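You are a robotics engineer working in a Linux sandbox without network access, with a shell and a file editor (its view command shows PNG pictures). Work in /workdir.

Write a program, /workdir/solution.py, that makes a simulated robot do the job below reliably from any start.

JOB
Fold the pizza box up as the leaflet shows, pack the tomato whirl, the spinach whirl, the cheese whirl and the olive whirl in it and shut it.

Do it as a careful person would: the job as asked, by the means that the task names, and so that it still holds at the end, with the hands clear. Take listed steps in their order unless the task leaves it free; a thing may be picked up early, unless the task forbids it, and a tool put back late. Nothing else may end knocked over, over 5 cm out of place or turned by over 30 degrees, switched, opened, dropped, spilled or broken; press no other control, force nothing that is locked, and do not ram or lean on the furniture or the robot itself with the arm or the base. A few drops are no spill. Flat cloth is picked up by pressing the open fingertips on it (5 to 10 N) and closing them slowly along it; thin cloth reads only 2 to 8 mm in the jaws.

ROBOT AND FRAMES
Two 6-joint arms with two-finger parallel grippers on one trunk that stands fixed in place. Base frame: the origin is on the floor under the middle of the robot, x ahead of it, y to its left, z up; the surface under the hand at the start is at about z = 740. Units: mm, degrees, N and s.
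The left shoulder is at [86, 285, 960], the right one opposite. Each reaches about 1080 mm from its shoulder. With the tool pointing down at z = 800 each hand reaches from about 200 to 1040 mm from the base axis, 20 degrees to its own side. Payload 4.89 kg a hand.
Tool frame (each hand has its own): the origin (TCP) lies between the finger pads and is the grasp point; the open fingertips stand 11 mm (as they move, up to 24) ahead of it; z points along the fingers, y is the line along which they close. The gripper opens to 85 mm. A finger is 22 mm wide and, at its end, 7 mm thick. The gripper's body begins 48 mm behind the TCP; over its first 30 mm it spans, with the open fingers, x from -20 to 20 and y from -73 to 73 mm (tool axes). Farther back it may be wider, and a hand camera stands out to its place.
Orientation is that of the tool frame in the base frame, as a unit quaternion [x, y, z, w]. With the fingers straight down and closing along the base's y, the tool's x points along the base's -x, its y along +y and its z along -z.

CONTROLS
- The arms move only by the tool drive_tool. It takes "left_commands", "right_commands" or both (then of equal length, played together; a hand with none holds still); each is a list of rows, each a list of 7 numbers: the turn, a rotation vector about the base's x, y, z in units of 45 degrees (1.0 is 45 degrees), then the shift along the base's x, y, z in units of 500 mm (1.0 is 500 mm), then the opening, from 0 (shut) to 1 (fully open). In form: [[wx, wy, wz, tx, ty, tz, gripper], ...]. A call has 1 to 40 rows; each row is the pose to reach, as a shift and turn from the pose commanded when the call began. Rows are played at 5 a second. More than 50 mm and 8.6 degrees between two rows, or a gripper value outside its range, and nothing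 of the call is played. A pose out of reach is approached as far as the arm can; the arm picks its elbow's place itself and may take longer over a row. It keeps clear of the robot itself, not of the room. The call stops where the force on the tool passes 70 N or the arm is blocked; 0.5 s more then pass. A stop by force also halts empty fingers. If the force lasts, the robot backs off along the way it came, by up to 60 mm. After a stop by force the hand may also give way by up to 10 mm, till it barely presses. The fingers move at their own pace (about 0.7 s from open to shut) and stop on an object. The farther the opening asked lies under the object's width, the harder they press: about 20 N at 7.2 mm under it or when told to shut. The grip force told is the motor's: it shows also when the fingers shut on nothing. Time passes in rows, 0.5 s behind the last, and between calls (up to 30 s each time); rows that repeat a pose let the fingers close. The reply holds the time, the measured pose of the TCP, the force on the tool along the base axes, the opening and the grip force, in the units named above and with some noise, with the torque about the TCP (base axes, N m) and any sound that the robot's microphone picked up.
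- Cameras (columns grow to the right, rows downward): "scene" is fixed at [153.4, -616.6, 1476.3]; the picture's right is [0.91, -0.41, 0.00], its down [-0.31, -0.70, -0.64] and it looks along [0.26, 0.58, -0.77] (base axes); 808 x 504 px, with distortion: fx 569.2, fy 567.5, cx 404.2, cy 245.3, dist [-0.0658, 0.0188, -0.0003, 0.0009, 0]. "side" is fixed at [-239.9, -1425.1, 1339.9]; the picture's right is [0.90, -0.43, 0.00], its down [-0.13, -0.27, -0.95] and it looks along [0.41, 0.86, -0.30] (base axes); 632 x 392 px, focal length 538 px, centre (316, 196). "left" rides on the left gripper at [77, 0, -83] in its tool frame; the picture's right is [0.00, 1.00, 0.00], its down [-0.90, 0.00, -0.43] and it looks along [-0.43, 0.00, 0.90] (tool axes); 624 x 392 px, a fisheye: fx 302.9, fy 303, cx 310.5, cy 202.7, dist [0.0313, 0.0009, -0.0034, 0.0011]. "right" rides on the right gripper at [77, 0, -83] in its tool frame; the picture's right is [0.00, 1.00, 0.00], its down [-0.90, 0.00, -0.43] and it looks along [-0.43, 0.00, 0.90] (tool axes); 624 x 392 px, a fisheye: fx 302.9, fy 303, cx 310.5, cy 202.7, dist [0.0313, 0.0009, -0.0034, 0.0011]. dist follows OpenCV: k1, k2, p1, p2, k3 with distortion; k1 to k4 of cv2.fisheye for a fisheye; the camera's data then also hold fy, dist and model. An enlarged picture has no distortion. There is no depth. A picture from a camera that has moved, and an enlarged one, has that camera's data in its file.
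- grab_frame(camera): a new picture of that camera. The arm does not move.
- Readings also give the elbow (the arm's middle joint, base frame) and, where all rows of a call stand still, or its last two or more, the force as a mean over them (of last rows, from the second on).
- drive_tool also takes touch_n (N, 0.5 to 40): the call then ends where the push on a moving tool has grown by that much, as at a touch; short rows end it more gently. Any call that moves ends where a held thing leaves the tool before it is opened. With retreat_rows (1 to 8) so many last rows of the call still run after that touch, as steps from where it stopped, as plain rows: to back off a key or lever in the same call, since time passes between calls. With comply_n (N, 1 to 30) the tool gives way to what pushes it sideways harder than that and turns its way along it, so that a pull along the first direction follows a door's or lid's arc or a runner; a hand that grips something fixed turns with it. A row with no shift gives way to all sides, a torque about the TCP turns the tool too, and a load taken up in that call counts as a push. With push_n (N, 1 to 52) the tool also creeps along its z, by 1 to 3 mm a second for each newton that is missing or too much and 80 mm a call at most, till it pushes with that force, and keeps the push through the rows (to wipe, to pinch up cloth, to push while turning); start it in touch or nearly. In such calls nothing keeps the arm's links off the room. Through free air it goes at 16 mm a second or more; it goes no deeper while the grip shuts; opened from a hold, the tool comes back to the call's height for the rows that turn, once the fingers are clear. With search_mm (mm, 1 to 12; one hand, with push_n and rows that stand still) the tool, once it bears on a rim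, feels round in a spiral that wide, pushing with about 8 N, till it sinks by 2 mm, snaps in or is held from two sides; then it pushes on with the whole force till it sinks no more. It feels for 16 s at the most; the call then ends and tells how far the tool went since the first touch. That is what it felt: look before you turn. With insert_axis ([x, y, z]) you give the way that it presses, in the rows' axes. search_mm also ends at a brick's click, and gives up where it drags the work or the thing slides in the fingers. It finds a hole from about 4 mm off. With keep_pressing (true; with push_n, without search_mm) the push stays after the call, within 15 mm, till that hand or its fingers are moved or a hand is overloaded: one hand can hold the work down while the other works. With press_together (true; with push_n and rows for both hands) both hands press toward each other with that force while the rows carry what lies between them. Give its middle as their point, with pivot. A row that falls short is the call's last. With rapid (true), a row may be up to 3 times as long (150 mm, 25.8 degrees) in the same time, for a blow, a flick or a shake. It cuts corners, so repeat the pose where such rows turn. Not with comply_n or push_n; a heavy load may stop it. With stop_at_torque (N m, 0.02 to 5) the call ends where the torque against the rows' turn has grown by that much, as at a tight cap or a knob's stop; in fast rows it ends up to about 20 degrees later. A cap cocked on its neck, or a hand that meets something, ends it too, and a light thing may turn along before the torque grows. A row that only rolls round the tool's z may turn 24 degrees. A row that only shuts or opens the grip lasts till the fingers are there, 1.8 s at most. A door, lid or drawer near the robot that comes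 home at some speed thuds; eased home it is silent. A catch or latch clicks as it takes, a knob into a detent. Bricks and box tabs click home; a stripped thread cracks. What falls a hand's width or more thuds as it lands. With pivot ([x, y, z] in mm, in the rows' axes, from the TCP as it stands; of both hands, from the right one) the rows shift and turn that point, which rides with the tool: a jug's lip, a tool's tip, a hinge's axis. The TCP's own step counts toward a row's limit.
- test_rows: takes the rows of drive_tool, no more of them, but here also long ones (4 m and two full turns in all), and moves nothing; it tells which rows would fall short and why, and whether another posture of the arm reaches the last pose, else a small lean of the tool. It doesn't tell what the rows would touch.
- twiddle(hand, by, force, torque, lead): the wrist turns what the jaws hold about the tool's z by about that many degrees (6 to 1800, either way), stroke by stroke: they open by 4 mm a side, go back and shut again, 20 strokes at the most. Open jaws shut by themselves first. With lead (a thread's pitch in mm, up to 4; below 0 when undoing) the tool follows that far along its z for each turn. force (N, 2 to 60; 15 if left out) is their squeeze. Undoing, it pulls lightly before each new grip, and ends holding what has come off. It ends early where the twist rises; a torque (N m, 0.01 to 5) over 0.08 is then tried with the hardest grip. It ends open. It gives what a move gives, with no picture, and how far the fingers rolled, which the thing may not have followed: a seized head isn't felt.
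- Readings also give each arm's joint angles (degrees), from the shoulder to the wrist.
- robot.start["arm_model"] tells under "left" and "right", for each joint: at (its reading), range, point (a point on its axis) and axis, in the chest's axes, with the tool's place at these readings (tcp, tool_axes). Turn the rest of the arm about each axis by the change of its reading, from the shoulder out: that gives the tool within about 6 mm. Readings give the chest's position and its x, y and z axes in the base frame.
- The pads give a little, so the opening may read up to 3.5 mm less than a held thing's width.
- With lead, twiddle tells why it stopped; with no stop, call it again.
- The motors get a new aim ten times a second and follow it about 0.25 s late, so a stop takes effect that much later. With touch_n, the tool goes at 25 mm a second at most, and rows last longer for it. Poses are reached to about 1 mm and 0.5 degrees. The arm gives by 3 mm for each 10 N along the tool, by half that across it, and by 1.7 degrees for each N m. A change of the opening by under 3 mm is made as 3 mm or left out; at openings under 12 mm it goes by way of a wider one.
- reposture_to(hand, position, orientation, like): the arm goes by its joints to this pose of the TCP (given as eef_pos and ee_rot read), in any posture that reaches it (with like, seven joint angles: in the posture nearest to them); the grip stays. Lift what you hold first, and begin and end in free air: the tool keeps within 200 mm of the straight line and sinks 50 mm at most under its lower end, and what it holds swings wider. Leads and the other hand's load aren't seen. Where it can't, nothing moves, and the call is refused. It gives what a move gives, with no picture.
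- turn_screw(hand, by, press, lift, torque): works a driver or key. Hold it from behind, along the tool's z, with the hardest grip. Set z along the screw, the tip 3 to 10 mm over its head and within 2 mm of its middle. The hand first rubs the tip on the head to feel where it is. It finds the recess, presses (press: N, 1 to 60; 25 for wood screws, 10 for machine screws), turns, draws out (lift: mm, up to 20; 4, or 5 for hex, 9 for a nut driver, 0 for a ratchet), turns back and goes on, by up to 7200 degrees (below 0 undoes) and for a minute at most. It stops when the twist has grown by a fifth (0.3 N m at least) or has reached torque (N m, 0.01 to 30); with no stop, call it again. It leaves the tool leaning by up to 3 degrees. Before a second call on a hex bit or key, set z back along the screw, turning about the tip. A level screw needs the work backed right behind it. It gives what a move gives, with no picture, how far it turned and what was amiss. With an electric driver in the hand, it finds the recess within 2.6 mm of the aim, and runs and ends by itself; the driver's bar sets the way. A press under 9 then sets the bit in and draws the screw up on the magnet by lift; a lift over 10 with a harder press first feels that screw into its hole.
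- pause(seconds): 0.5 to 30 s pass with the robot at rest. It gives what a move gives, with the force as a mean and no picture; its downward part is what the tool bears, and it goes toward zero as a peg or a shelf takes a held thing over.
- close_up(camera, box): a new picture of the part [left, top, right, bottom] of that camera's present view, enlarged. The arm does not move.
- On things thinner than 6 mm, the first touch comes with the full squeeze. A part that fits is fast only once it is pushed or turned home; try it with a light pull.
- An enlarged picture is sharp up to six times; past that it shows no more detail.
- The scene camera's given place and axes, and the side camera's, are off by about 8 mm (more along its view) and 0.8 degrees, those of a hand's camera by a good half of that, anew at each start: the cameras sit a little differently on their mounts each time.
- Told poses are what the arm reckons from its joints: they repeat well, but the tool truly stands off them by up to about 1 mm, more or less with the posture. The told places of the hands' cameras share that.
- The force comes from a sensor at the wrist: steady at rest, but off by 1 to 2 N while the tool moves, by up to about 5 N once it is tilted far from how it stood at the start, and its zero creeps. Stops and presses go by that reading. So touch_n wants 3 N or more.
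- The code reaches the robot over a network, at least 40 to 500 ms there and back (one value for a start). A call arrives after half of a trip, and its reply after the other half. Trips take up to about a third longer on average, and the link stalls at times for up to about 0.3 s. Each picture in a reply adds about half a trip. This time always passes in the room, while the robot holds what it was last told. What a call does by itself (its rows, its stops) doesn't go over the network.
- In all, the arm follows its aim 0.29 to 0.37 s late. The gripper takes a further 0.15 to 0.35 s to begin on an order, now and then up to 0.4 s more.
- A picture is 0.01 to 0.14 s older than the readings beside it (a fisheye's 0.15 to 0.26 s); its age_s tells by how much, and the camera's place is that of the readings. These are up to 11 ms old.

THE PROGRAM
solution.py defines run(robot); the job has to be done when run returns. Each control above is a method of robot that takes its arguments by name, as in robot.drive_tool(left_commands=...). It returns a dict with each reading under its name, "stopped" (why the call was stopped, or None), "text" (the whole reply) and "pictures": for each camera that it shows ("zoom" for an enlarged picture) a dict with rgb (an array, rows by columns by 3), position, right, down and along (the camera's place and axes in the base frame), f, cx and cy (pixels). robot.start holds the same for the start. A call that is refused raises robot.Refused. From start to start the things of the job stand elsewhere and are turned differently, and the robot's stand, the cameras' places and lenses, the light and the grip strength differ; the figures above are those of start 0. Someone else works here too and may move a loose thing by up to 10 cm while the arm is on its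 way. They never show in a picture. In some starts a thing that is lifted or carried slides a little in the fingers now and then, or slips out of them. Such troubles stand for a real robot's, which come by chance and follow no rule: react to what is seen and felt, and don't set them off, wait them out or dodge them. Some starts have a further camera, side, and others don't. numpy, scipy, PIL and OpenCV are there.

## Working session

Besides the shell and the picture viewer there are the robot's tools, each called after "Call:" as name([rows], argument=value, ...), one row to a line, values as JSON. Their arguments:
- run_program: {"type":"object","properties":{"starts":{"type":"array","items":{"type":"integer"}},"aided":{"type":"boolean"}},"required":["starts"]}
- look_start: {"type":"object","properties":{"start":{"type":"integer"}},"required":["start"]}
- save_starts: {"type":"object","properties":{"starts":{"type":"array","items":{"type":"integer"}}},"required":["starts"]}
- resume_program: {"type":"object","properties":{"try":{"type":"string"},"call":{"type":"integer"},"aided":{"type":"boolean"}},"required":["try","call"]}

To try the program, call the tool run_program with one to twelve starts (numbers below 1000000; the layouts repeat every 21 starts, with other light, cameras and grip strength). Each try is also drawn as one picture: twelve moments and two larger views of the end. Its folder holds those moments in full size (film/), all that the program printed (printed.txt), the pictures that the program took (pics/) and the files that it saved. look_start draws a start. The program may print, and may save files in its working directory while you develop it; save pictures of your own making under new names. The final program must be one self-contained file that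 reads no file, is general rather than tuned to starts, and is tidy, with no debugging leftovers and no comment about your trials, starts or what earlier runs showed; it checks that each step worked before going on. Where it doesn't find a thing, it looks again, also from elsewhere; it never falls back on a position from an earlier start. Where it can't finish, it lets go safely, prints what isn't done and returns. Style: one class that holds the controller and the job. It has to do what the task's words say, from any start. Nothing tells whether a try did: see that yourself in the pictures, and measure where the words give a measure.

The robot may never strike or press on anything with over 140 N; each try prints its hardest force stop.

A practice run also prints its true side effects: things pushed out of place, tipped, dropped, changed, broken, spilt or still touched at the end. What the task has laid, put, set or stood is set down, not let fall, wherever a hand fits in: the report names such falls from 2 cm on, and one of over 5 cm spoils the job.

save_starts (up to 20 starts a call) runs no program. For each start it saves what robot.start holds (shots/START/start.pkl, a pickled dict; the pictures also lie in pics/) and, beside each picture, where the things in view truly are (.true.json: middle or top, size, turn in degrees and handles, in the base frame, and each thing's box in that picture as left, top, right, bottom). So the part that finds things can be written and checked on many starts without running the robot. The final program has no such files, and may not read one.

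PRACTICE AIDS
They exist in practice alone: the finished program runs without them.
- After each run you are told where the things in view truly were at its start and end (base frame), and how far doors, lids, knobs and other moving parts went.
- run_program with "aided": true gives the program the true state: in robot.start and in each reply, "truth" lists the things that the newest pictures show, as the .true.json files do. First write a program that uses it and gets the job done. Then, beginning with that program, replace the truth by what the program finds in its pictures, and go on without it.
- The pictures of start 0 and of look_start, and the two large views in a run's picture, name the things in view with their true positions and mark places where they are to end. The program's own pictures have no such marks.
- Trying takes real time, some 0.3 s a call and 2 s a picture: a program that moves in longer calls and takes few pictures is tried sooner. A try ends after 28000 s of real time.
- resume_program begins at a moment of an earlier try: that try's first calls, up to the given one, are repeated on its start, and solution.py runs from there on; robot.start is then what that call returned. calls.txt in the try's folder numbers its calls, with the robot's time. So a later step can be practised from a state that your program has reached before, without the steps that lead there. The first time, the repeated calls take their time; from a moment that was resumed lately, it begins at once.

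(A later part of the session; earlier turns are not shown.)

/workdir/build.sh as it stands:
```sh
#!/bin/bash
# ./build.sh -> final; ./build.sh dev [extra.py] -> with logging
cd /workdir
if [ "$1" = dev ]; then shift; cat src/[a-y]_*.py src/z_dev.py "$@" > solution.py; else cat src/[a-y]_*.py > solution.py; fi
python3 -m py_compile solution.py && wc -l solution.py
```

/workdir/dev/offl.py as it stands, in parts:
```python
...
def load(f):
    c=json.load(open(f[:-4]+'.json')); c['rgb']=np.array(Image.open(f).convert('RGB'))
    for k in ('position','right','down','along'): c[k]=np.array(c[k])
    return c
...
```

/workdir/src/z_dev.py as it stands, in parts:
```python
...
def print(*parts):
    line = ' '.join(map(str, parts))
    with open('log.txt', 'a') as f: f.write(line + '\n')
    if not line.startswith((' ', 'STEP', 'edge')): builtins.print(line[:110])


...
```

```bash
cd /workdir && cat dev/sec.sh res.sh dev/k8.py; grep -n -A60 'STEP tomato' runs/054_start19/log.txt | cut -c1-220 | head -120
```

```text
#!/bin/bash
# dev/sec.sh RUN 'step name' : log lines of that step, without fits
awk -v s="STEP $2" 'index($0,"STEP")==1{on=(index($0,s)==1)} on' /workdir/runs/$1/log.txt | grep -v '^ fit' | sed 's/\[ */[/g; s/  */ /g' | cut -c1-190
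#!/bin/bash
# ./res.sh extra.py RUN:CALL ... : dev build that starts from the noted state of that call; extra.py defines go_on(job)
cd /workdir
extra=$1; shift
python3 - "$@" > /tmp/state.py <<'PY'
import pickle, sys, base64
picked = []
for arg in sys.argv[1:]:
    run, call = arg.split(':'); call = int(call)
    notes = pickle.load(open(f'runs/{run}/notes.pkl', 'rb'))
    assert call in notes, (run, sorted(notes))
    picked.append({**notes[call], 'call': call})
print(f'''
NOTE = {base64.b64encode(pickle.dumps(picked))!r}
def run(robot):
    import pickle, base64
    def off(n):
        s = robot.start
        if 'right_eef_pos' in s: return sum(length(vec(*s[h + '_eef_pos']) - n['reading'][h + '_eef_pos']) for h in HANDS)
        (h, d), = s['pictures'].items()
        return length(vec(*d['position']) - n['reading'][h + '_eef_pos'] - Rotation.from_quat(n['reading'][h + '_ee_rot']).apply([77, 0, -83]))
    n = min(pickle.loads(base64.b64decode(NOTE)), key=off)
    class Shim:
        Refused = robot.Refused
        start = {{**n['reading'], 'time_s': 0}}
        def __getattr__(self, k): return getattr(robot, k)
    job = Dev(Shim()); job.calls = n['call']
    job.state.update(n['state']); job.white, job.whirls, job.table_edge, job.aimed, job.wall = n['white'], n['whirls'], n['edge'], n['aimed'], n['wall']
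    job.stands = {{h: Way(*w) for h, w in n['stands'].items()}}; job.holder, job.hold = n['holder'], n['hold'] and Way(*n['hold'])
    job.truth = list(n['truth'].values()); job.seen_truth = {{}}
    job.steps = {{s.name: s for s in job.folding_steps() + job.closing_steps()}}
    try:
        go_on(job)
    except Trouble as trouble:
        print('GAVE UP', trouble)
''')
PY
./build.sh dev $extra /tmp/state.py
def go_on(job):
    for name in ('inner wall', 'back wall', 'lid laid back', 'far wing', 'near wing', 'flap', 'lid'):
        job.work(job.steps[name])
161:STEP tomato #251 hand=left azimuth=180 lean=0 turned=45 t554
162- whirls#254 cheese [-0.4 -0.8] tomato [-0.4 -0.8] olive [ 0.6 -1.8] spinach [-0.4 -1.8]
163-  #255 l [ 0.3  0.  -0.2] [-0.  -0.5  0.2] o72.3 g0.1  [ 1.1  0.4 -0.3]
164-  #256 l [ 0.4 -0.1 -0.5] [ 0.9 -0.7 -0.3] o72.3 g0.1  [ 1.1  0.4 -0.3]
165-   >> stopped in row 6 (left hand): the held thing left the tool; the commanded pose is now the measured one
166-  #257 l [ 0.4 -0.1 -0.6] [-0.3  0.5  1.1] o48.9 g5.6  [ 1.1  0.4 -0.3]
167-tomato whirl: stopped in row 6 (left hand): the held thing left the tool; the commanded pose is now the measured one
168-   >> stopped in row 5 (left hand): the held thing left the tool; the commanded pose is now the measured one
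169- fit#261 0.97 [698.4   5.1   4.3] err [ 1.4 -0.5 -0.4] fw=89/89 wt=91/89 iw=90/90 bw=39/40 lid=13/? fla=92/? fs=93/89 ffe=83/90 fbe=92/92 fw=46/? ns=88/89 nfe=84/90 nbe=91/96 nw=55/? t576
170- whirls#261 tomato [6.8 5.9]
171:STEP tomato #261 hand=left azimuth=180 lean=0 turned=45 t576
172- whirls#263 cheese [-0.3 -0.3] tomato [-0.3 -0.8] spinach [-1.8 -1.3] olive [ 0.7 -1.3]
173-  #264 l [-0.2 -0.1  0.1] [ 0.8 -1.1  0.4] o72.0 g0.0  [ 1.4 -0.6 -0.4]
174-  #265 l [0.1 0.1 0.4] [ 0.9 -0.2  1.1] o72.0 g0.1  [ 1.4 -0.6 -0.4]
175-  #266 l [0.1 0.1 0.9] [ 0.6 -0.2  3.3] o47.7 g2.4  [ 1.4 -0.6 -0.4]
176-  #267 l [-0.2  0.   0.2] [-0.7 -0.   0. ] o48.9 g5.0  [ 1.4 -0.6 -0.4]
177-   >> stopped in row 6 (left hand): the held thing left the tool; the commanded pose is now the measured one
178-  #268 l [ 71.1 183.4   0.5] [ 0.1 -0.1 -0.5] o45.9 g0.0 bw=40 fbe=92 [ 1.4 -0.5 -0.4]
179-tomato whirl: stopped in row 6 (left hand): the held thing left the tool; the commanded pose is now the measured one
180- fit#272 0.97 [699.    5.3   4.2] err [ 2.  -0.3 -0.4] fw=89/89 wt=91/89 iw=90/90 bw=39/40 lid=13/? fla=92/? fs=94/89 ffe=83/90 fbe=92/92 fw=46/? ns=87/89 nfe=85/90 nbe=91/96 nw=54/? t594
181- whirls#272 tomato [2.1 1.9]
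182:STEP tomato #272 hand=left azimuth=180 lean=0 turned=45 t594
183- whirls#274 tomato [-1.6 -0.3] cheese [-1.1 -0.8] olive [ 1.4 -0.3]
184-  #275 l [-0.3 -0.1 -0.1] [ 0.9 -0.8 -0.6] o72.0 g0.0  [ 2.  -0.4 -0.4]
185-  #276 l [-0.2 -0.3  0.2] [-0.3  0.   0.3] o72.0 g0.0  [ 2.  -0.4 -0.4]
186-   >> stopped in row 6 (left hand): the held thing left the tool; the commanded pose is now the measured one
187-  #277 l [-0.3  0.   0. ] [ 0.4 -0.6  0.8] o50.1 g6.4  [ 2.  -0.4 -0.4]
188-tomato whirl: stopped in row 6 (left hand): the held thing left the tool; the commanded pose is now the measured one
189-   >> stopped in row 5 (left hand): the held thing left the tool; the commanded pose is now the measured one
190- fit#281 0.96 [699.9   5.1   4.3] err [ 2.9 -0.5 -0.4] fw=90/89 wt=91/89 iw=90/90 bw=39/40 lid=12/? fla=92/? fs=95/89 ffe=83/90 fbe=93/92 fw=46/? ns=86/89 nfe=85/90 nbe=91/96 nw=53/? t609
191- whirls#281 tomato [2.1 1.7]
192:STEP tomato #281 hand=left azimuth=180 lean=0 turned=45 t609
193- whirls#283 tomato [-1.6 -0.9] cheese [ 0.4 -0.9] olive [ 1.4 -0.4]
194-  #284 l [0.1 0.1 0.4] [-0.1 -0.5 -0.1] o72.3 g0.1  [ 2.9 -0.6 -0.3]
195-  #285 l [-0.1 -0.6  0. ] [-0.4 -0.2  0.5] o72.3 g0.0  [ 2.9 -0.6 -0.3]
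196-   >> stopped in row 6 (left hand): the held thing left the tool; the commanded pose is now the measured one
197-  #286 l [ 0.1 -0.7 -0.1] [-0.6 -0.3  0.3] o49.2 g3.8  [ 2.9 -0.6 -0.3]
198-tomato whirl: stopped in row 6 (left hand): the held thing left the tool; the commanded pose is now the measured one
199- fit#290 0.90 [699.9   5.3   4.2] err [ 2.9 -0.3 -0.4] fw=90/89 wt=90/89 iw=90/90 bw=39/40 lid=12/? fla=92/? fs=96/89 ffe=84/90 fbe=93/92 fw=46/? ns=86/89 nfe=86/90 nbe=91/96 nw=53/? t624
200- whirls#290 tomato [-3.3 -3.5]
201:STEP tomato #290 hand=left azimuth=180 lean=0 turned=45 t624
202- whirls#292 cheese [ 0.8 -1.3] tomato [-5.2 -1.3] olive [ 1.8 -0.8]
203-  #293 l [-0.3 -0.1  0.6] [0.6 0.3 0.4] o72.0 g0.0 bw=40 [ 2.9 -0.3 -0.4]
204-  #294 l [-0.3  0.1  0.1] [ 0.  -0.9 -0.2] o72.0 g0.1  [ 2.9 -0.3 -0.4]
205-  #295 l [-0.3  0.   0.6] [ 0.3 -0.9  0.9] o47.1 g1.7  [ 2.9 -0.3 -0.4]
206-  #296 l [ 0.1 -0.2  0.5] [ 0.6 -0.1 -0.9] o46.8 g1.5  [ 2.9 -0.3 -0.4]
207-  #297 l [0.1 0.3 0.2] [ 0.1 -0.4 -1.3] o46.8 g1.4 fw=44 nbe=96 [ 2.9 -0.3 -0.4]
208- fit#299 0.94 [700.2   7.1   4.1] err [ 3.2  1.5 -0.5] fw=92/89 wt=90/89 iw=90/90 bw=38/40 lid=13/? fla=92/? fs=95/89 ffe=83/90 fbe=93/92 fw=46/44 ns=86/89 nfe=85/? nbe=91/96 nw=52/? t637
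209-  #300 l [ 0.2 -0.7  0.1] [-0.4 -0.6 -1. ] o46.8 g1.1  [ 3.2  1.5 -0.5]
210-   >> stopped in row 13 (left hand): the force on the tool changed by as much as was asked; the commanded pose now lies on the row's line, as far along as the tool got
211- fit#305 0.95 [700.    6.    4.3] err [ 3.   0.6 -0.4] fw=90/89 wt=90/89 iw=90/90 bw=38/40 lid=13/? fla=91/? fs=95/89 ffe=84/90 fbe=93/92 fw=47/? ns=86/89 nfe=86/90 nbe=91/96 nw=53/? t647
212- whirls#305 tomato [-1.1 -0.8]
213-STEP spinach #305 hand=left azimuth=180 lean=0 turned=45 t647
214- whirls#307 spinach [-0.8 -1.9] olive [ 0.2 -0.4]
215-  #308 l [-0.3 -0.1  0.9] [-0.1 -0.9 -0.6] o72.0 g0.1  [ 3.1  0.6 -0.3]
216-  #309 l [0.2 0.3 0.6] [-1.  -0.7  0.4] o72.0 g0.0  [ 3.1  0.6 -0.3]
217-  #310 l [0.2 0.3 1.1] [-0.9  0.1  1.8] o48.0 g1.8  [ 3.1  0.6 -0.3]
218-  #311 l [-0.3  0.1  0.3] [-0.7  0.3 -1.1] o48.0 g1.4  [ 3.1  0.6 -0.3]
219-  #312 l [0.3 0.4 0.6] [-0.4 -0.7  0.4] o48.0 g1.8 bw=40 fbe=92 ns=89 nbe=96 [ 3.   0.6 -0.4]
220- fit#314 0.95 [700.2   5.8   4.2] err [ 3.2  0.4 -0.4] fw=93/89 wt=90/89 iw=90/90 bw=39/40 lid=13/? fla=91/? fs=97/89 ffe=83/? fbe=93/92 fw=47/? ns=85/89 nfe=88/90 nbe=91/96 nw=50/56 t663
221-  #315 l [-0.1  0.4  0.5] [-0.4 -0.2  0.3] o48.0 g1.8  [ 3.2  0.4 -0.4]
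222- fit#320 0.94 [700.6   6.7   4.3] err [ 3.6  1.3 -0.3] fw=91/89 wt=89/89 iw=90/90 bw=38/40 lid=13/? fla=91/? fs=96/89 ffe=84/90 fbe=93/92 fw=47/? ns=86/89 nfe=86/90 nbe=91/96 nw=51/? t673
223- whirls#320 tomato [ 0.3 -0.3] spinach [-1.2 -1.3]
224-STEP cheese #320 hand=left azimuth=180 lean=0 turned=45 t673
225- whirls#322 cheese [-0.4 -0.4] olive [ 0.6 -1.4]
226-  #323 l [-0.3  0.2  0.6] [0.8 0.  0.6] o72.3 g0.1  [ 3.7  1.2 -0.3]
227-  #324 l [0.  0.3 0.3] [-0.4 -0.1  0.3] o72.3 g0.1  [ 3.7  1.2 -0.3]
228-   >> stopped in row 6 (left hand): the held thing left the tool; the commanded pose is now the measured one
229-  #325 l [0.  0.3 0.1] [0.4 0.7 1. ] o48.3 g2.6  [ 3.7  1.2 -0.3]
230-cheese whirl: stopped in row 6 (left hand): the held thing left the tool; the commanded pose is now the measured one
231- fit#329 0.93 [700.2   5.6   4.4] err [ 3.2  0.2 -0.2] fw=91/89 wt=89/89 iw=90/90 bw=39/40 lid=13/? fla=91/? fs=97/89 ffe=84/90 fbe=93/92 fw=47/? ns=86/89 nfe=86/90 nbe=91/96 nw=52/? t689
232- whirls#329 cheese [ 0.3 -3.2] tomato [-0.7 -0.7] spinach [-0.7 -3.2]
233-STEP cheese #329 hand=left azimuth=180 lean=0 turned=45 t689
234- whirls#331 cheese [-0.2 -0.1]
235-  #332 l [ 0.3 -0.3  0.1] [-0.1  0.1 -0.3] o72.3 g0.0 ns=89 [ 3.2  0.2 -0.2]
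236-  #333 l [ 0.3 -0.1 -0.2] [-0.4  0.3  0.1] o72.3 g0.1  [ 3.2  0.2 -0.2]
237-   >> stopped in row 6 (left hand): the held thing left the tool; the commanded pose is now the measured one
238-  #334 l [ 0.3  0.  -0.3] [-0.4  0.2  0.4] o47.7 g0.4  [ 3.2  0.2 -0.2]
239-cheese whirl: stopped in row 6 (left hand): the held thing left the tool; the commanded pose is now the measured one
240- fit#338 0.94 [700.2   5.9   4.3] err [ 3.2  0.5 -0.3] fw=91/89 wt=89/89 iw=90/90 bw=39/40 lid=13/? fla=91/? fs=96/89 ffe=84/90 fbe=93/92 fw=47/? ns=86/89 nfe=86/90 nbe=91/96 nw=52/? t704
241- whirls#338 cheese [2.  1.5] tomato [ 0.  -1.5] spinach [-1.5 -2.5]
242-STEP cheese #338 hand=left azimuth=180 lean=0 turned=45 t704
243- whirls#340 cheese [-2.2 -0.6]
244-  #341 l [0.1 0.1 0.2] [ 0.6 -0.4 -0.1] o72.3 g0.0  [ 3.2  0.5 -0.3]
245-  #342 l [-0.1 -0.  -0.2] [ 0.5 -0.9  0.1] o72.3 g0.1  [ 3.2  0.5 -0.3]
246-   >> stopped in row 6 (left hand): the held thing left the tool; the commanded pose is now the measured one
247-  #343 l [-0.2  0.1 -0.3] [-0.4 -0.4  0.4] o48.3 g1.2  [ 3.2  0.5 -0.3]
248-cheese whirl: stopped in row 6 (left hand): the held thing left the tool; the commanded pose is now the measured one
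249- fit#347 0.93 [700.3   5.8   4.3] err [ 3.3  0.4 -0.3] fw=91/89 wt=89/89 iw=90/90 bw=39/40 lid=13/? fla=90/? fs=96/89 ffe=84/90 fbe=93/92 fw=47/? ns=86/89 nfe=86/90 nbe=91/96 nw=52/? t720
250- whirls#347 cheese [-2.  -3.7] tomato [ 0.5 -1.2] spinach [-1.  -2.2]
251-STEP cheese #347 hand=left azimuth=180 lean=0 turned=45 t720
252- whirls#349 cheese [-4.2  0. ]
253-  #350 l [-0.4  0.1  0.4] [-0.3  0.   0.6] o72.0 g0.1  [ 3.3  0.4 -0.3]
254-  #351 l [-0.4  0.3  0.3] [1.3 0.3 0.2] o72.0 g0.0  [ 3.3  0.4 -0.3]
255-  #352 l [-0.5  0.3  0.7] [1.  0.4 1.2] o47.1 g1.9  [ 3.3  0.4 -0.3]
256-  #353 l [-0.  -0.2  0.2] [-0.2  0.1 -0.4] o46.8 g1.1  [ 3.3  0.4 -0.3]
257-  #354 l [-0.6  0.  -0.3] [-0.4  0.6 -0.7] o46.8 g1.2 bw=40 nbe=96 [ 3.3  0.4 -0.3]
258- fit#356 0.93 [700.5   5.9   4.1] err [ 3.5  0.5 -0.5] fw=91/89 wt=89/89 iw=90/90 bw=39/40 lid=13/? fla=90/? fs=97/89 ffe=87/90 fbe=93/92 fw=47/? ns=85/89 nfe=87/90 nbe=91/96 nw=51/? t734
259-  #357 l [-0.  -0.1 -0.2] [-0.2 -0.2  0.3] o47.1 g1.5  [ 3.5  0.5 -0.5]
260-   >> stopped in row 13 (left hand): the held thing left the tool; the commanded pose is now the measured one
261- fit#362 0.94 [700.1   6.5   4.4] err [ 3.1  1.1 -0.3] fw=91/89 wt=89/89 iw=90/90 bw=38/40 lid=13/? fla=90/? fs=96/89 ffe=85/90 fbe=93/92 fw=47/? ns=86/89 nfe=86/90 nbe=91/96 nw=52/? t745
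```

```bash
cd /workdir && for s in 1 3 7 15; do echo == $s; awk '/^STEP tomato/{on=1} /^STEP wings/{on=0} on' runs/054_start$s/log.txt | grep -v '^ fit\|^ whirls\|o72' | sed 's/\[ */[/g; s/  */ /g' | cut -c1-110; done | head -120; ls runs/054_start19; sed -n '255,259p;266,269p' runs/054_start19/calls.txt | cut -c1-200
```

```text
== 1
STEP tomato #268 hand=left azimuth=200 lean=0 turned=45 t615
 #274 l [0.9 0.8 0.7] [0.5 0.1 2.8] o48.3 g1.9 [-0.3 -0.7 0. ]
 #275 l [0.4 0.8 0.2] [0.4 -0.2 0.5] o48.3 g1.8 [-0.3 -0.7 0. ]
 #276 l [-0.2 1.2 0.3] [0.5 -0. 0.6] o48.3 g2.0 fs=89 fbe=96 ns=89 nbe=93 [-0.1 -0.7 0. ]
 #279 l [-0.2 0.9 0. ] [0.2 0.2 0.9] o48.3 g1.6 [0.5 -1.1 -0. ]
STEP spinach #284 hand=left azimuth=180 lean=0 turned=45 t650
 #289 l [0.1 0.6 0.3] [0.4 -0.2 2.2] o48.3 g1.3 [0.4 -0.5 0. ]
 #290 l [0.3 1. 0.2] [0.2 -0.4 0. ] o48.1 g1.2 wt=89 
 #291 l [0. 1. -0.3] [0.6 0.2 0.6] o48.1 g1.4 fw=89 iw=90 fs=89 ns=89 nfe=90 [0.6 -0.5 0. ]
 #294 l [-0. 0.6 -0.3] [0.6 0.4 0.1] o48.1 g2.3 [0.6 -0.7 -0. ]
STEP cheese #299 hand=left azimuth=240 lean=0 turned=45 t680
 #304 l [-0. 1.1 0.7] [0.5 -0.1 3.2] o48.8 g1.4 
 #305 l [0.1 0.8 -0.2] [0.3 -0.6 -0.3] o48.8 g2.1 
 #306 l [0. 0.9 -0.4] [0.6 -0. 0.4] o48.8 g1.3 fs=89 fbe=96 ns=89 nbe=93 [0.6 -0.5 0.1]
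 #309 l [0.1 1.3 -0.4] [0.7 0.2 0.2] o48.8 g2.1 [0.7 -0.7 0.1]
STEP olive #314 hand=left azimuth=180 lean=0 turned=45 t709
 #319 l [0.9 0.9 0.4] [0.1 0.6 2.4] o48.8 g2.0 [0.5 -0.3 0. ]
 #320 l [0.5 1. 0. ] [0.5 -0.3 -0.2] o48.8 g2.4 [0.5 -0.3 0. ]
 #321 l [-0.3 1. -0.1] [0.2 0.1 0.3] o48.8 g2.2 iw=90 fs=89 ns=89 nfe=90 nbe=93 [0.7 -0.3 0.1]
 #324 l [0.2 0.9 -0.4] [0.2 0.4 0. ] o48.8 g1.9 [0.9 -0.8 0.1]
== 3
STEP tomato #216 hand=left azimuth=180 lean=0 turned=45 t533
 >> stopped in row 6 (left hand): the held thing left the tool; the commanded pose is now the measured one
 #222 l [0.8 0.4 0.1] [-0.6 0.1 0.1] o48.0 g1.7 
tomato whirl: stopped in row 6 (left hand): the held thing left the tool; the commanded pose is now the measur
STEP tomato #228 hand=left azimuth=160 lean=0 turned=45 t562
 #233 l [0.4 -0.3 0.1] [-0.2 -0.1 1. ] o48.4 g2.1 
 #234 l [-0.7 -0.3 -0.4] [-0.6 0.3 -1.6] o48.4 g1.8 
 #235 l [-0.1 -0.4 -0.3] [-0.3 0.3 -1.5] o48.4 g2.5 bw=40 fs=89 fbe=95 ns=89 [0.2 0.1 -0.2]
 #238 l [-0.5 -0.2 -0.5] [-1.1 0.5 -0.8] o48.4 g2.2 [0.3 1.5 -0.1]
STEP spinach #243 hand=left azimuth=180 lean=0 turned=45 t589
 #248 l [0.6 -0. 0.9] [0.4 0.6 1.7] o48.0 g3.0 [0.1 0.4 -0.3]
 #249 l [-0.3 -0.3 -0.3] [-0.1 0. -1.3] o48.0 g2.1 [0.1 0.4 -0.3]
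 #250 l [-0.3 -0.5 -0.3] [-0.4 0.3 -0.9] o48.0 g2.0 bw=40 fbe=95 ns=89 nbe=98 [0.2 0.5 -0.3]
 #253 l [-0.4 -0.4 -0.5] [0.3 0.3 -0.9] o48.0 g1.9 [0.3 0.8 -0.2]
STEP cheese #258 hand=left azimuth=200 lean=10 turned=45 t618
 #263 l [-0.3 0.3 0.5] [-0.2 0.6 0.2] o47.6 g7.6 [-0.1 0.8 -0.2]
 >> stopped in row 2 (left hand): the held thing left the tool; the commanded pose is now the measured one
 #264 l [-0.5 0.2 -47. ] [0.8 0.8 -1.6] o48.0 g3.2 [-0.1 0.8 -0.2]
 >> stopped in row 13 (left hand): the force on the tool changed by as much as was asked; the commanded pose n
cheese whirl: stopped in row 2 (left hand): the held thing left the tool; the commanded pose is now the measur
STEP cheese #273 hand=left azimuth=220 lean=5 turned=45 t652
 #278 l [-0.8 -0.3 1.6] [1. 0.9 0.5] o48.4 g1.7 [0.2 0.3 -0.2]
 #279 l [-0.7 0.1 0.8] [0.2 0.3 -1.6] o48.0 g1.1 wt=91 [0.3 0.2 -0.3]
 #280 l [-0.3 -0.3 1. ] [-0.3 0.6 -1.9] o48.0 g1.8 fw=89 iw=88 fs=89 fbe=95 nfe=90 [0.3 0.2 -0.3]
 #283 l [-0.2 -0.3 0.7] [0. 0.3 -1.1] o48.0 g1.6 [0.6 1. -0.2]
 >> stopped in row 13 (left hand): the force on the tool changed by as much as was asked; the commanded pose n
STEP olive #288 hand=left azimuth=180 lean=0 turned=45 t681
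 #293 l [-0.6 -0.5 1. ] [0.4 0.6 1.9] o48.0 g1.2 
 #294 l [-0.5 -0.2 0.7] [0.4 0.4 -0.6] o47.6 g1.8 
 #295 l [-0.1 0. 0.6] [0.4 -0.4 -1.4] o47.6 g1.7 bw=40 fs=89 fbe=95 ns=89 nfe=90 [0.4 1.1 -0.3]
 #298 l [-0.5 0. 0.6] [0.3 0.1 -1. ] o47.6 g1.8 [0.3 0.4 -0.3]
== 7
STEP tomato #251 hand=right azimuth=180 lean=10 turned=45 t620
 #255 r [0.4 -0.1 0.3] [-0.3 0.4 -0.4] o71.5 g0.0 [0.7 -0.7 -0.3]
 #256 r [0.3 -0.8 0. ] [-0.7 0.2 0.2] o71.5 g0.1 [0.7 -0.7 -0.3]
 #257 r [0.1 -0.6 0.8] [-0.6 0.4 2.7] o48.0 g2.6 [0.7 -0.7 -0.3]
 #258 r [0.4 -0.5 -0.4] [-0.4 0.7 -1.1] o48.0 g2.2 [0.7 -0.7 -0.3]
 #259 r [0.1 -0.2 -0.1] [-0.3 1.3 -0.4] o48.0 g2.4 bw=39 fw=56 nbe=95 [0.8 -0.6 -0.3]
 #262 r [0.6 -0.3 -0.2] [-0.5 1.1 0.3] o48.0 g2.5 [-1.8 0.2 -0.1]
STEP spinach #267 hand=right azimuth=200 lean=10 turned=45 t658
 #272 r [0. -0.2 0.3] [-0.8 0.8 1.5] o48.0 g1.0 [-1.7 -0. -0.3]
 #273 r [0.3 -0.2 -0.1] [-0.2 0.6 -0.9] o48.0 g1.8 [-1.7 -0. -0.3]
 #274 r [0.3 0. 0.1] [-0.6 0.9 -0.9] o48.0 g2.1 bw=39 lid=11 fbe=94 nbe=95 [-1.6 0. -0.2]
 #277 r [0.2 0.3 -0.2] [-0.4 0.7 -0.6] o48.0 g1.9 [-0.7 -0.2 -0.5]
 >> stopped in row 13 (right hand): the held thing left the tool; the commanded pose is now the measured one
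STEP cheese #282 hand=right azimuth=180 lean=0 turned=45 t689
 #287 r [0. 0.5 0.3] [-0.1 1. 1.9] o48.0 g2.6 [-1.1 -0.1 -0.2]
 #288 r [-0.2 0.2 0.2] [-0.1 0.6 -1.6] o48.0 g1.9 nbe=95 [-1.3 -0.1 -0.3]
 #289 r [-0. -0.1 -0.3] [0.3 0.5 -1.2] o48.0 g2.3 bw=39 [-1.1 -0.1 -0.2]
 #292 r [0.5 0.3 -0.2] [0.5 0.9 -1.2] o48.0 g2.4 [-2.1 1. -0.1]
STEP olive #297 hand=right azimuth=180 lean=0 turned=45 t718
 #302 r [0.4 -0.1 0.8] [-0.3 0.4 2.2] o48.3 g2.6 [-1.8 0.6 -0.3]
 #303 r [0.4 -0.1 -0.7] [-0.5 0.8 -1.2] o48.3 g2.2 [-1.8 0.6 -0.3]
 #304 r [0.6 -0.2 -0.4] [-0.3 0.3 -0.6] o48.3 g2.0 bw=39 [-1.7 0.7 -0.2]
 #307 r [0.2 0.3 -0.5] [-0.5 0.5 -0.8] o48.3 g2.3 [-1. -0.6 -0.3]
== 15
STEP tomato #217 hand=left azimuth=180 lean=0 turned=45 t605
 >> stopped in row 8 (left hand): the force on the tool changed by as much as was asked; the commanded pose no
tomato whirl: stopped in row 8 (left hand): the force on the tool changed by as much as was asked; the command
STEP tomato #228 hand=left azimuth=180 lean=0 turned=45 t636
 #233 l [-0.6 0.2 0.7] [1.1 -0.3 3.2] o48.3 g2.4 [-0.2 -0. 0. ]
 #234 l [-0.5 0.6 0.4] [1.1 0.5 -1.1] o48.3 g2.4 [-0.2 -0. 0. ]
 #235 l [-0.9 0.4 -0.4] [0.8 0.8 0.2] o48.3 g2.1 bw=40 fbe=96 ns=89 nbe=95 [-0.3 -0.1 0.1]
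 #238 l [-0.9 0.5 -0.6] [1.4 0.7 0.3] o48.3 g2.3 [1.2 1.6 -0.1]
STEP spinach #243 hand=left azimuth=180 lean=0 turned=45 t666
 #248 l [-0.4 0.1 0.5] [0.9 -0.2 2.3] o48.0 g1.9 [0.2 0.4 -0.1]
 #249 l [-0.5 0.3 0.3] [1.6 0.5 -0.4] o48.0 g2.0 [0.2 0.4 -0.1]
 #250 l [-1.4 0.7 0.3] [0.9 1.2 0.2] o48.0 g1.7 bw=40 fbe=96 nbe=95 [0.2 0.4 -0.1]
 #253 l [-1. 0.4 0.3] [1.2 1.2 0.3] o48.0 g1.7 [-0.1 0.9 0. ]
STEP cheese #258 hand=left azimuth=180 lean=0 turned=45 t699
 #263 l [-0.4 0.4 1. ] [1.1 0.4 1.9] o48.3 g2.4 [0.1 0.5 -0.1]
 #264 l [-0.9 0.4 -0.1] [1.1 -0.3 -1.1] o48.3 g1.8 [0.1 0.5 -0.1]
 #265 l [-0.5 0.9 0. ] [1.2 0.3 -0.1] o48.3 g1.6 bw=40 fbe=96 nbe=95 [0.1 0.5 -0.1]
 #268 l [-0.4 1. -0.2] [1.2 0.5 -0.9] o48.3 g1.8 [1.1 -0.6 -0.1]
STEP olive #273 hand=left azimuth=180 lean=0 turned=45 t732
 #278 l [-0.3 1.2 0. ] [0.6 -0.2 1.8] o48.3 g2.5 [-0.1 0.4 -0. ]
 #279 l [-0.5 0.9 -0.6] [0.6 0.2 -0.6] o48.0 g2.8 [-0.1 0.4 -0. ]
 #280 l [-0.4 0.5 -0.3] [0.6 -0.1 -0.3] o48.0 g2.6 bw=40 fbe=96 nbe=95 [-0.1 0.4 -0.1]
 #283 l [-0.8 0.7 -0.5] [0.4 -0.2 0. ] o48.0 g1.7 [-0.3 -0.3 -0.1]
calls.txt
film
film.png
log.txt
notes.pkl
pics
printed.txt
solution.py
255 567.0 s drive_tool
256 569.4 s drive_tool
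257 571.8 s drive_tool
258 573.4 s drive_tool
259 576.5 s drive_tool
266 587.0 s drive_tool
267 588.6 s drive_tool
268 590.3 s drive_tool
269 592.1 s drive_tool
```

```bash
cd /workdir && python3 - <<'E'
import pickle, numpy as np
n=pickle.load(open('runs/054_start19/notes.pkl','rb'))
for k in sorted(n):
    if 250<=k<=365:
        t=n[k]['truth']
        print(k, {a[:3]:(np.round(t[a]['centre'],1).tolist()) for a in t if 'whirl' in a and a[:3] in ('tom','che')})
t=n[254]['truth']
for a in t:
    if 'whirl' in a or 'board' in a: print(t[a])
E
```

```text
251 {'tom': [832.0, 294.0, 761.0], 'che': [778.0, 366.0, 761.0]}
254 {'tom': [832.0, 294.0, 761.0], 'che': [778.0, 366.0, 761.0]}
261 {'tom': [832.0, 293.0, 761.0], 'che': [778.0, 366.0, 761.0]}
263 {'tom': [832.0, 293.0, 761.0], 'che': [778.0, 366.0, 761.0]}
272 {'tom': [810.0, 229.0, 757.0], 'che': [778.0, 366.0, 761.0]}
274 {'tom': [810.0, 229.0, 757.0], 'che': [778.0, 366.0, 761.0]}
281 {'tom': [810.0, 222.0, 756.0], 'che': [778.0, 366.0, 761.0]}
283 {'tom': [810.0, 222.0, 756.0], 'che': [778.0, 366.0, 761.0]}
290 {'tom': [796.0, 195.0, 751.0], 'che': [778.0, 366.0, 761.0]}
292 {'tom': [796.0, 195.0, 751.0], 'che': [778.0, 366.0, 761.0]}
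299 {'tom': [739.0, -31.0, 807.0], 'che': [778.0, 366.0, 761.0]}
305 {'tom': [740.0, -30.0, 754.0], 'che': [778.0, 366.0, 761.0]}
307 {'tom': [740.0, -30.0, 754.0], 'che': [778.0, 366.0, 761.0]}
314 {'tom': [740.0, -30.0, 754.0], 'che': [778.0, 366.0, 761.0]}
320 {'tom': [740.0, -30.0, 754.0], 'che': [778.0, 366.0, 761.0]}
322 {'tom': [740.0, -30.0, 754.0], 'che': [778.0, 366.0, 761.0]}
329 {'tom': [740.0, -30.0, 754.0], 'che': [772.0, 343.0, 761.0]}
331 {'tom': [740.0, -30.0, 754.0], 'che': [772.0, 343.0, 761.0]}
338 {'tom': [740.0, -30.0, 754.0], 'che': [759.0, 297.0, 757.0]}
340 {'tom': [740.0, -30.0, 754.0], 'che': [759.0, 297.0, 757.0]}
347 {'tom': [740.0, -30.0, 754.0], 'che': [750.0, 253.0, 751.0]}
349 {'tom': [740.0, -30.0, 754.0], 'che': [750.0, 253.0, 751.0]}
356 {'tom': [740.0, -30.0, 754.0], 'che': [734.0, 36.0, 806.0]}
362 {'tom': [739.0, -30.0, 754.0], 'che': [734.0, 36.0, 754.0]}
364 {'tom': [739.0, -30.0, 754.0], 'che': [734.0, 36.0, 754.0]}
{'name': 'tomato whirl', 'centre': [832.0, 294.0, 761.0], 'size': [54.0, 54.0, 23.0], 'yaw': -143.0, 'tilt': 0, 'foot_top_z': [750.0, 773.0]}
{'name': 'spinach whirl', 'centre': [901.0, 346.0, 761.0], 'size': [54.0, 54.0, 23.0], 'yaw': -73.0, 'tilt': 0, 'foot_top_z': [750.0, 773.0]}
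{'name': 'cheese whirl', 'centre': [778.0, 366.0, 761.0], 'size': [54.0, 54.0, 23.0], 'yaw': -3.0, 'tilt': 0, 'foot_top_z': [750.0, 773.0]}
{'name': 'olive whirl', 'centre': [846.0, 418.0, 761.0], 'size': [54.0, 54.0, 23.0], 'yaw': 67.0, 'tilt': 0, 'foot_top_z': [750.0, 773.0]}
{'name': 'cooling board', 'centre': [839.0, 356.0, 745.0], 'size': [160.0, 170.0, 10.0], 'yaw': -143.0, 'tilt': 0, 'foot_top_z': [740.0, 750.0]}
```

```bash
cd /workdir && for s in 1 3 7 15 19 8; do echo == $s; dev/sec.sh 054_start$s 'back wall' | cut -c1-150; done
```

```text
== 1
STEP back wall #161 flank=far lean=0 swing=0 t373
 #165 l [0.1 -0. 0.3] [-0.1 -0.8 0.7] ffe=90 [0.3 0.1 0.1]
 #166 l [0.2 0.2 0.4] [0. -0.9 0.6] [0.3 0.1 0.1]
 #167 l [-0.9 1.8 -0.3] [-3.1 1.3 49.7] nfe=90 [0.3 0.1 0.1]
 #171 r [-0.7 0.2 -0.1] [-0.5 -0.2 4.6] [0.1 0.4 0.2]
 #172 r [-0.4 -0.6 -0.1] [8.7 -0.3 0.6] [0.1 0.4 0.2]
 #173 r [-2.8 0.5 -0.7] [0. -0.1 -0.2] fw=89 bw=17 nfe=90 [-2.4 1.8 2.7]
back wall: the right hand does not feel what it should
STEP back wall #177 flank=far lean=0 swing=0 t406
 #179 r [-1.3 -0.7 -0.3] [4.7 -1.4 -0.2] fw=17 [-0.7 0.7 0.1]
 #180 r [-1.9 -1.7 -1. ] [3.3 -3.1 0.2] bw=85 lid=11 fw=44 [-1.7 0.7 0.8]
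 #181 r [0.5 -0.6 -0.6] [0.3 0.1 -0.7] fw=89 wt=89 bw=28 lid=-1 nfe=90 [-1.8 0.7 0.9]
== 3
STEP back wall #141 flank=near lean=0 swing=0 t348
 #145 l [0.3 0.4 -0. ] [-1.2 -0.3 0.2] nfe=90 [-0.1 0.2 -0.2]
 #146 l [0.2 0.3 -0.1] [-1.3 -0.5 -0.1] ffe=90 [-0.1 0.2 -0.2]
 #147 l [-0.9 1.4 0.7] [-6.9 1.4 52.7] [-0.1 0.4 -0.2]
 #151 r [0.2 0.3 -0.2] [-2.9 0. 6. ] [-0.2 0.4 -0.2]
 #152 r [1.7 0. 0. ] [-8. 0.7 -0.5] [-0.2 0.4 -0.2]
 #153 r [3.6 -0.9 0.1] [-3.4 -3.7 -1.5] bw=85 lid=10 nw=42 [0.1 1.2 -2.3]
 #154 r [0.7 -0.1 -0.3] [-0.6 0.2 -0.7] fw=89 wt=91 bw=20 lid=-2 nfe=90 [0.8 1. -2.1]
== 7
STEP back wall #146 flank=far lean=0 swing=0 t371
 #150 l [-0.3 -0.1 0.5] [0.7 -0.5 -0.6] nfe=90 [-0.3 -0.6 -0. ]
 #151 l [-0.7 -0.4 0.3] [0.5 -1. -0.1] [-0.3 -0.6 -0. ]
 #152 l [-1.7 0.4 -0.3] [-3.4 -1.9 48.7] [-0.3 -0.4 -0.2]
 #156 r [0.3 0.1 -0.4] [-1. -1.2 5. ] [-0.7 -0.3 -0.3]
 #157 r [0.7 -0.3 0.7] [9.1 -1.3 2.3] [-1.3 -0.7 0. ]
 #158 r [-3.9 1. -0.5] [-0.8 -0.5 0.3] fw=89 bw=15 lid=-3 nfe=90 [-3.8 1.4 2.3]
back wall: the right hand does not feel what it should
STEP back wall #162 flank=far lean=0 swing=0 t406
 #164 r [-0.4 -0.7 -0.1] [8.1 -2. 0.5] [-1. -0.4 0.1]
 #165 r [-3.9 0.5 -0.6] [-0.3 0.3 -0.1] fw=89 bw=18 nfe=90 [-2.6 2.9 3.5]
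back wall: the right hand does not feel what it should
STEP back wall #169 flank=far lean=0 swing=0 t423
 #171 r [-1.3 -0.3 -0.4] [4.7 -0.7 0.5] fw=18 [-1.5 0.1 0.1]
 #172 r [-3.2 -0. -0.4] [2.8 -2.5 0.2] bw=83 lid=11 fw=48 [-2.8 1.1 1. ]
 #173 r [0.1 -0.4 -0. ] [0. 0.9 -1. ] fw=89 wt=90 bw=21 lid=-2 nfe=90 [-3. 1. 1.]
== 15
STEP back wall #135 flank=near lean=15 swing=0 t382
 #139 l [-0.4 0.1 -0.1] [0.5 2.1 0.5] ffe=90 [0.2 0.3 -0.2]
 #140 l [-0.2 -0. -0. ] [0.7 1.6 0.3] nfe=90 [0.2 0.3 -0.2]
 #141 l [-1.8 1.1 0.2] [-3.6 2. 52.5] [0.2 0.3 -0.2]
 #145 r [-0.1 -0.3 -1.3] [-1.4 -0.8 4.7] [0.3 0.5 -0.1]
 #146 r [0.4 -0.4 -0.7] [-9.8 -2.2 -0.4] [0.3 0.5 -0.1]
 #147 r [3.6 0.1 0.1] [0. 0. -0.7] fw=89 bw=17 lid=-2 nfe=90 [0.5 0.8 -2. ]
back wall: the right hand does not feel what it should
STEP back wall #151 flank=near lean=15 swing=0 t419
 #153 r [1.9 -0.6 0.3] [-6.4 -1.6 0.1] nw=15 [1. 0.6 -0.3]
 #154 r [3.5 -0.2 -0.5] [-0.1 -0. -0.3] fw=89 bw=20 nfe=90 [2.2 0.9 -1.5]
back wall: the right hand does not feel what it should
== 19
STEP back wall #162 flank=near lean=15 swing=0 t354
 #166 l [-0. -0.2 -0.3] [0.7 -0.5 0.3] nfe=90 [-0. 0.1 -0.1]
 #167 l [-0.2 -0.1 -0.8] [-0.1 -1. 0.9] [-0. 0.1 -0.1]
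 #168 l [-1.8 0.6 -0.2] [-3.5 0.4 51.3] [-0.2 0.1 -0.1]
 #172 r [0.4 -0.5 -1.1] [-2.1 -0.1 4.9] [-0.1 -0.1 -0. ]
 #173 r [1.2 -0.9 0.2] [-9.8 -1.8 3.7] [-0.1 -0.1 -0. ]
 #174 r [4.4 -0.4 -0.1] [-0.4 -1.1 0.2] fw=89 bw=13 lid=-3 nfe=90 [1.2 -0.1 -2.1]
back wall: the right hand does not feel what it should
STEP back wall #178 flank=near lean=15 swing=0 t384
 #180 r [2.3 -1.2 -0.4] [-8.1 -2.2 0.6] [0.4 -0.1 -0.4]
 #181 r [4.7 -0.9 -0.2] [-0.5 -0.3 -0.4] fw=89 bw=19 nfe=90 [2.6 0.9 -3.2]
back wall: the right hand does not feel what it should
STEP back wall #185 flank=near lean=0 swing=0 t400
 #187 r [3.2 -0.7 -0.2] [-5.3 -1.8 0.9] nw=20 [0.8 -0.2 -0.3]
 #188 r [3.4 -1. -0.1] [-3.4 -3.4 -0.5] bw=83 lid=11 nw=50 [1.8 -0.2 -1. ]
 #189 r [0.6 -0.1 -0.2] [-0.3 0.1 -0.5] fw=89 wt=90 bw=28 lid=-1 nfe=90 [1.8 -0.2 -1. ]
== 8
STEP back wall #173 flank=near lean=15 swing=0 t432
 #177 l [-0.1 -0.7 -2. ] [0.8 -0. 0.9] ffe=90 [0.9 1.2 -0. ]
 #178 l [0.1 -0.8 -2.9] [0.8 -0. 0.9] [0.9 1.2 -0. ]
 #179 l [-1.6 -0.2 -0.1] [-4.8 -1.1 54.7] nfe=90 [0.9 1.2 -0. ]
 #183 r [0.3 0.4 -0.5] [-1.7 1.2 10.2] [0.7 0.9 -0.1]
 #184 r [-4.1 0.5 -1.2] [-21.5 -1.2 8.3] [0.5 0.9 -0. ]
back wall: the right hand does not feel what it should
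STEP back wall #188 flank=near lean=15 swing=0 t459
 #190 r [0.9 0.4 -0.5] [0.9 0.5 10.6] [0.8 1.3 -0.2]
 #191 r [-4.2 0.3 -1.2] [-23.5 -0.6 6.4] [0.8 1.3 -0.2]
back wall: the right hand does not feel what it should
STEP back wall #195 flank=near lean=15 swing=0 t473
 #197 r [0.2 0.6 -0.4] [-1.8 0.5 11.3] [1.1 1.5 -0.2]
 #198 r [-4.9 0.1 -1.6] [-25.1 -3.5 6.3] [1.1 1.5 -0.2]
back wall: the right hand does not feel what it should
STEP back wall #202 flank=near lean=15 swing=0 t486
 #204 r [0.8 0.5 -0.4] [1. 0.7 10.1] [1.4 1.7 -0.2]
 #205 r [-4.9 0.5 -1. ] [-25.5 -3.4 7. ] [1.4 1.7 -0.2]
back wall: the right hand does not feel what it should
back wall: it does not stay as it should
Not done: back wall, lid laid back, far wing, near wing, flap, lid, tomato whirl, spinach whirl, cheese whirl, olive whirl, wings in, lid shut.
```

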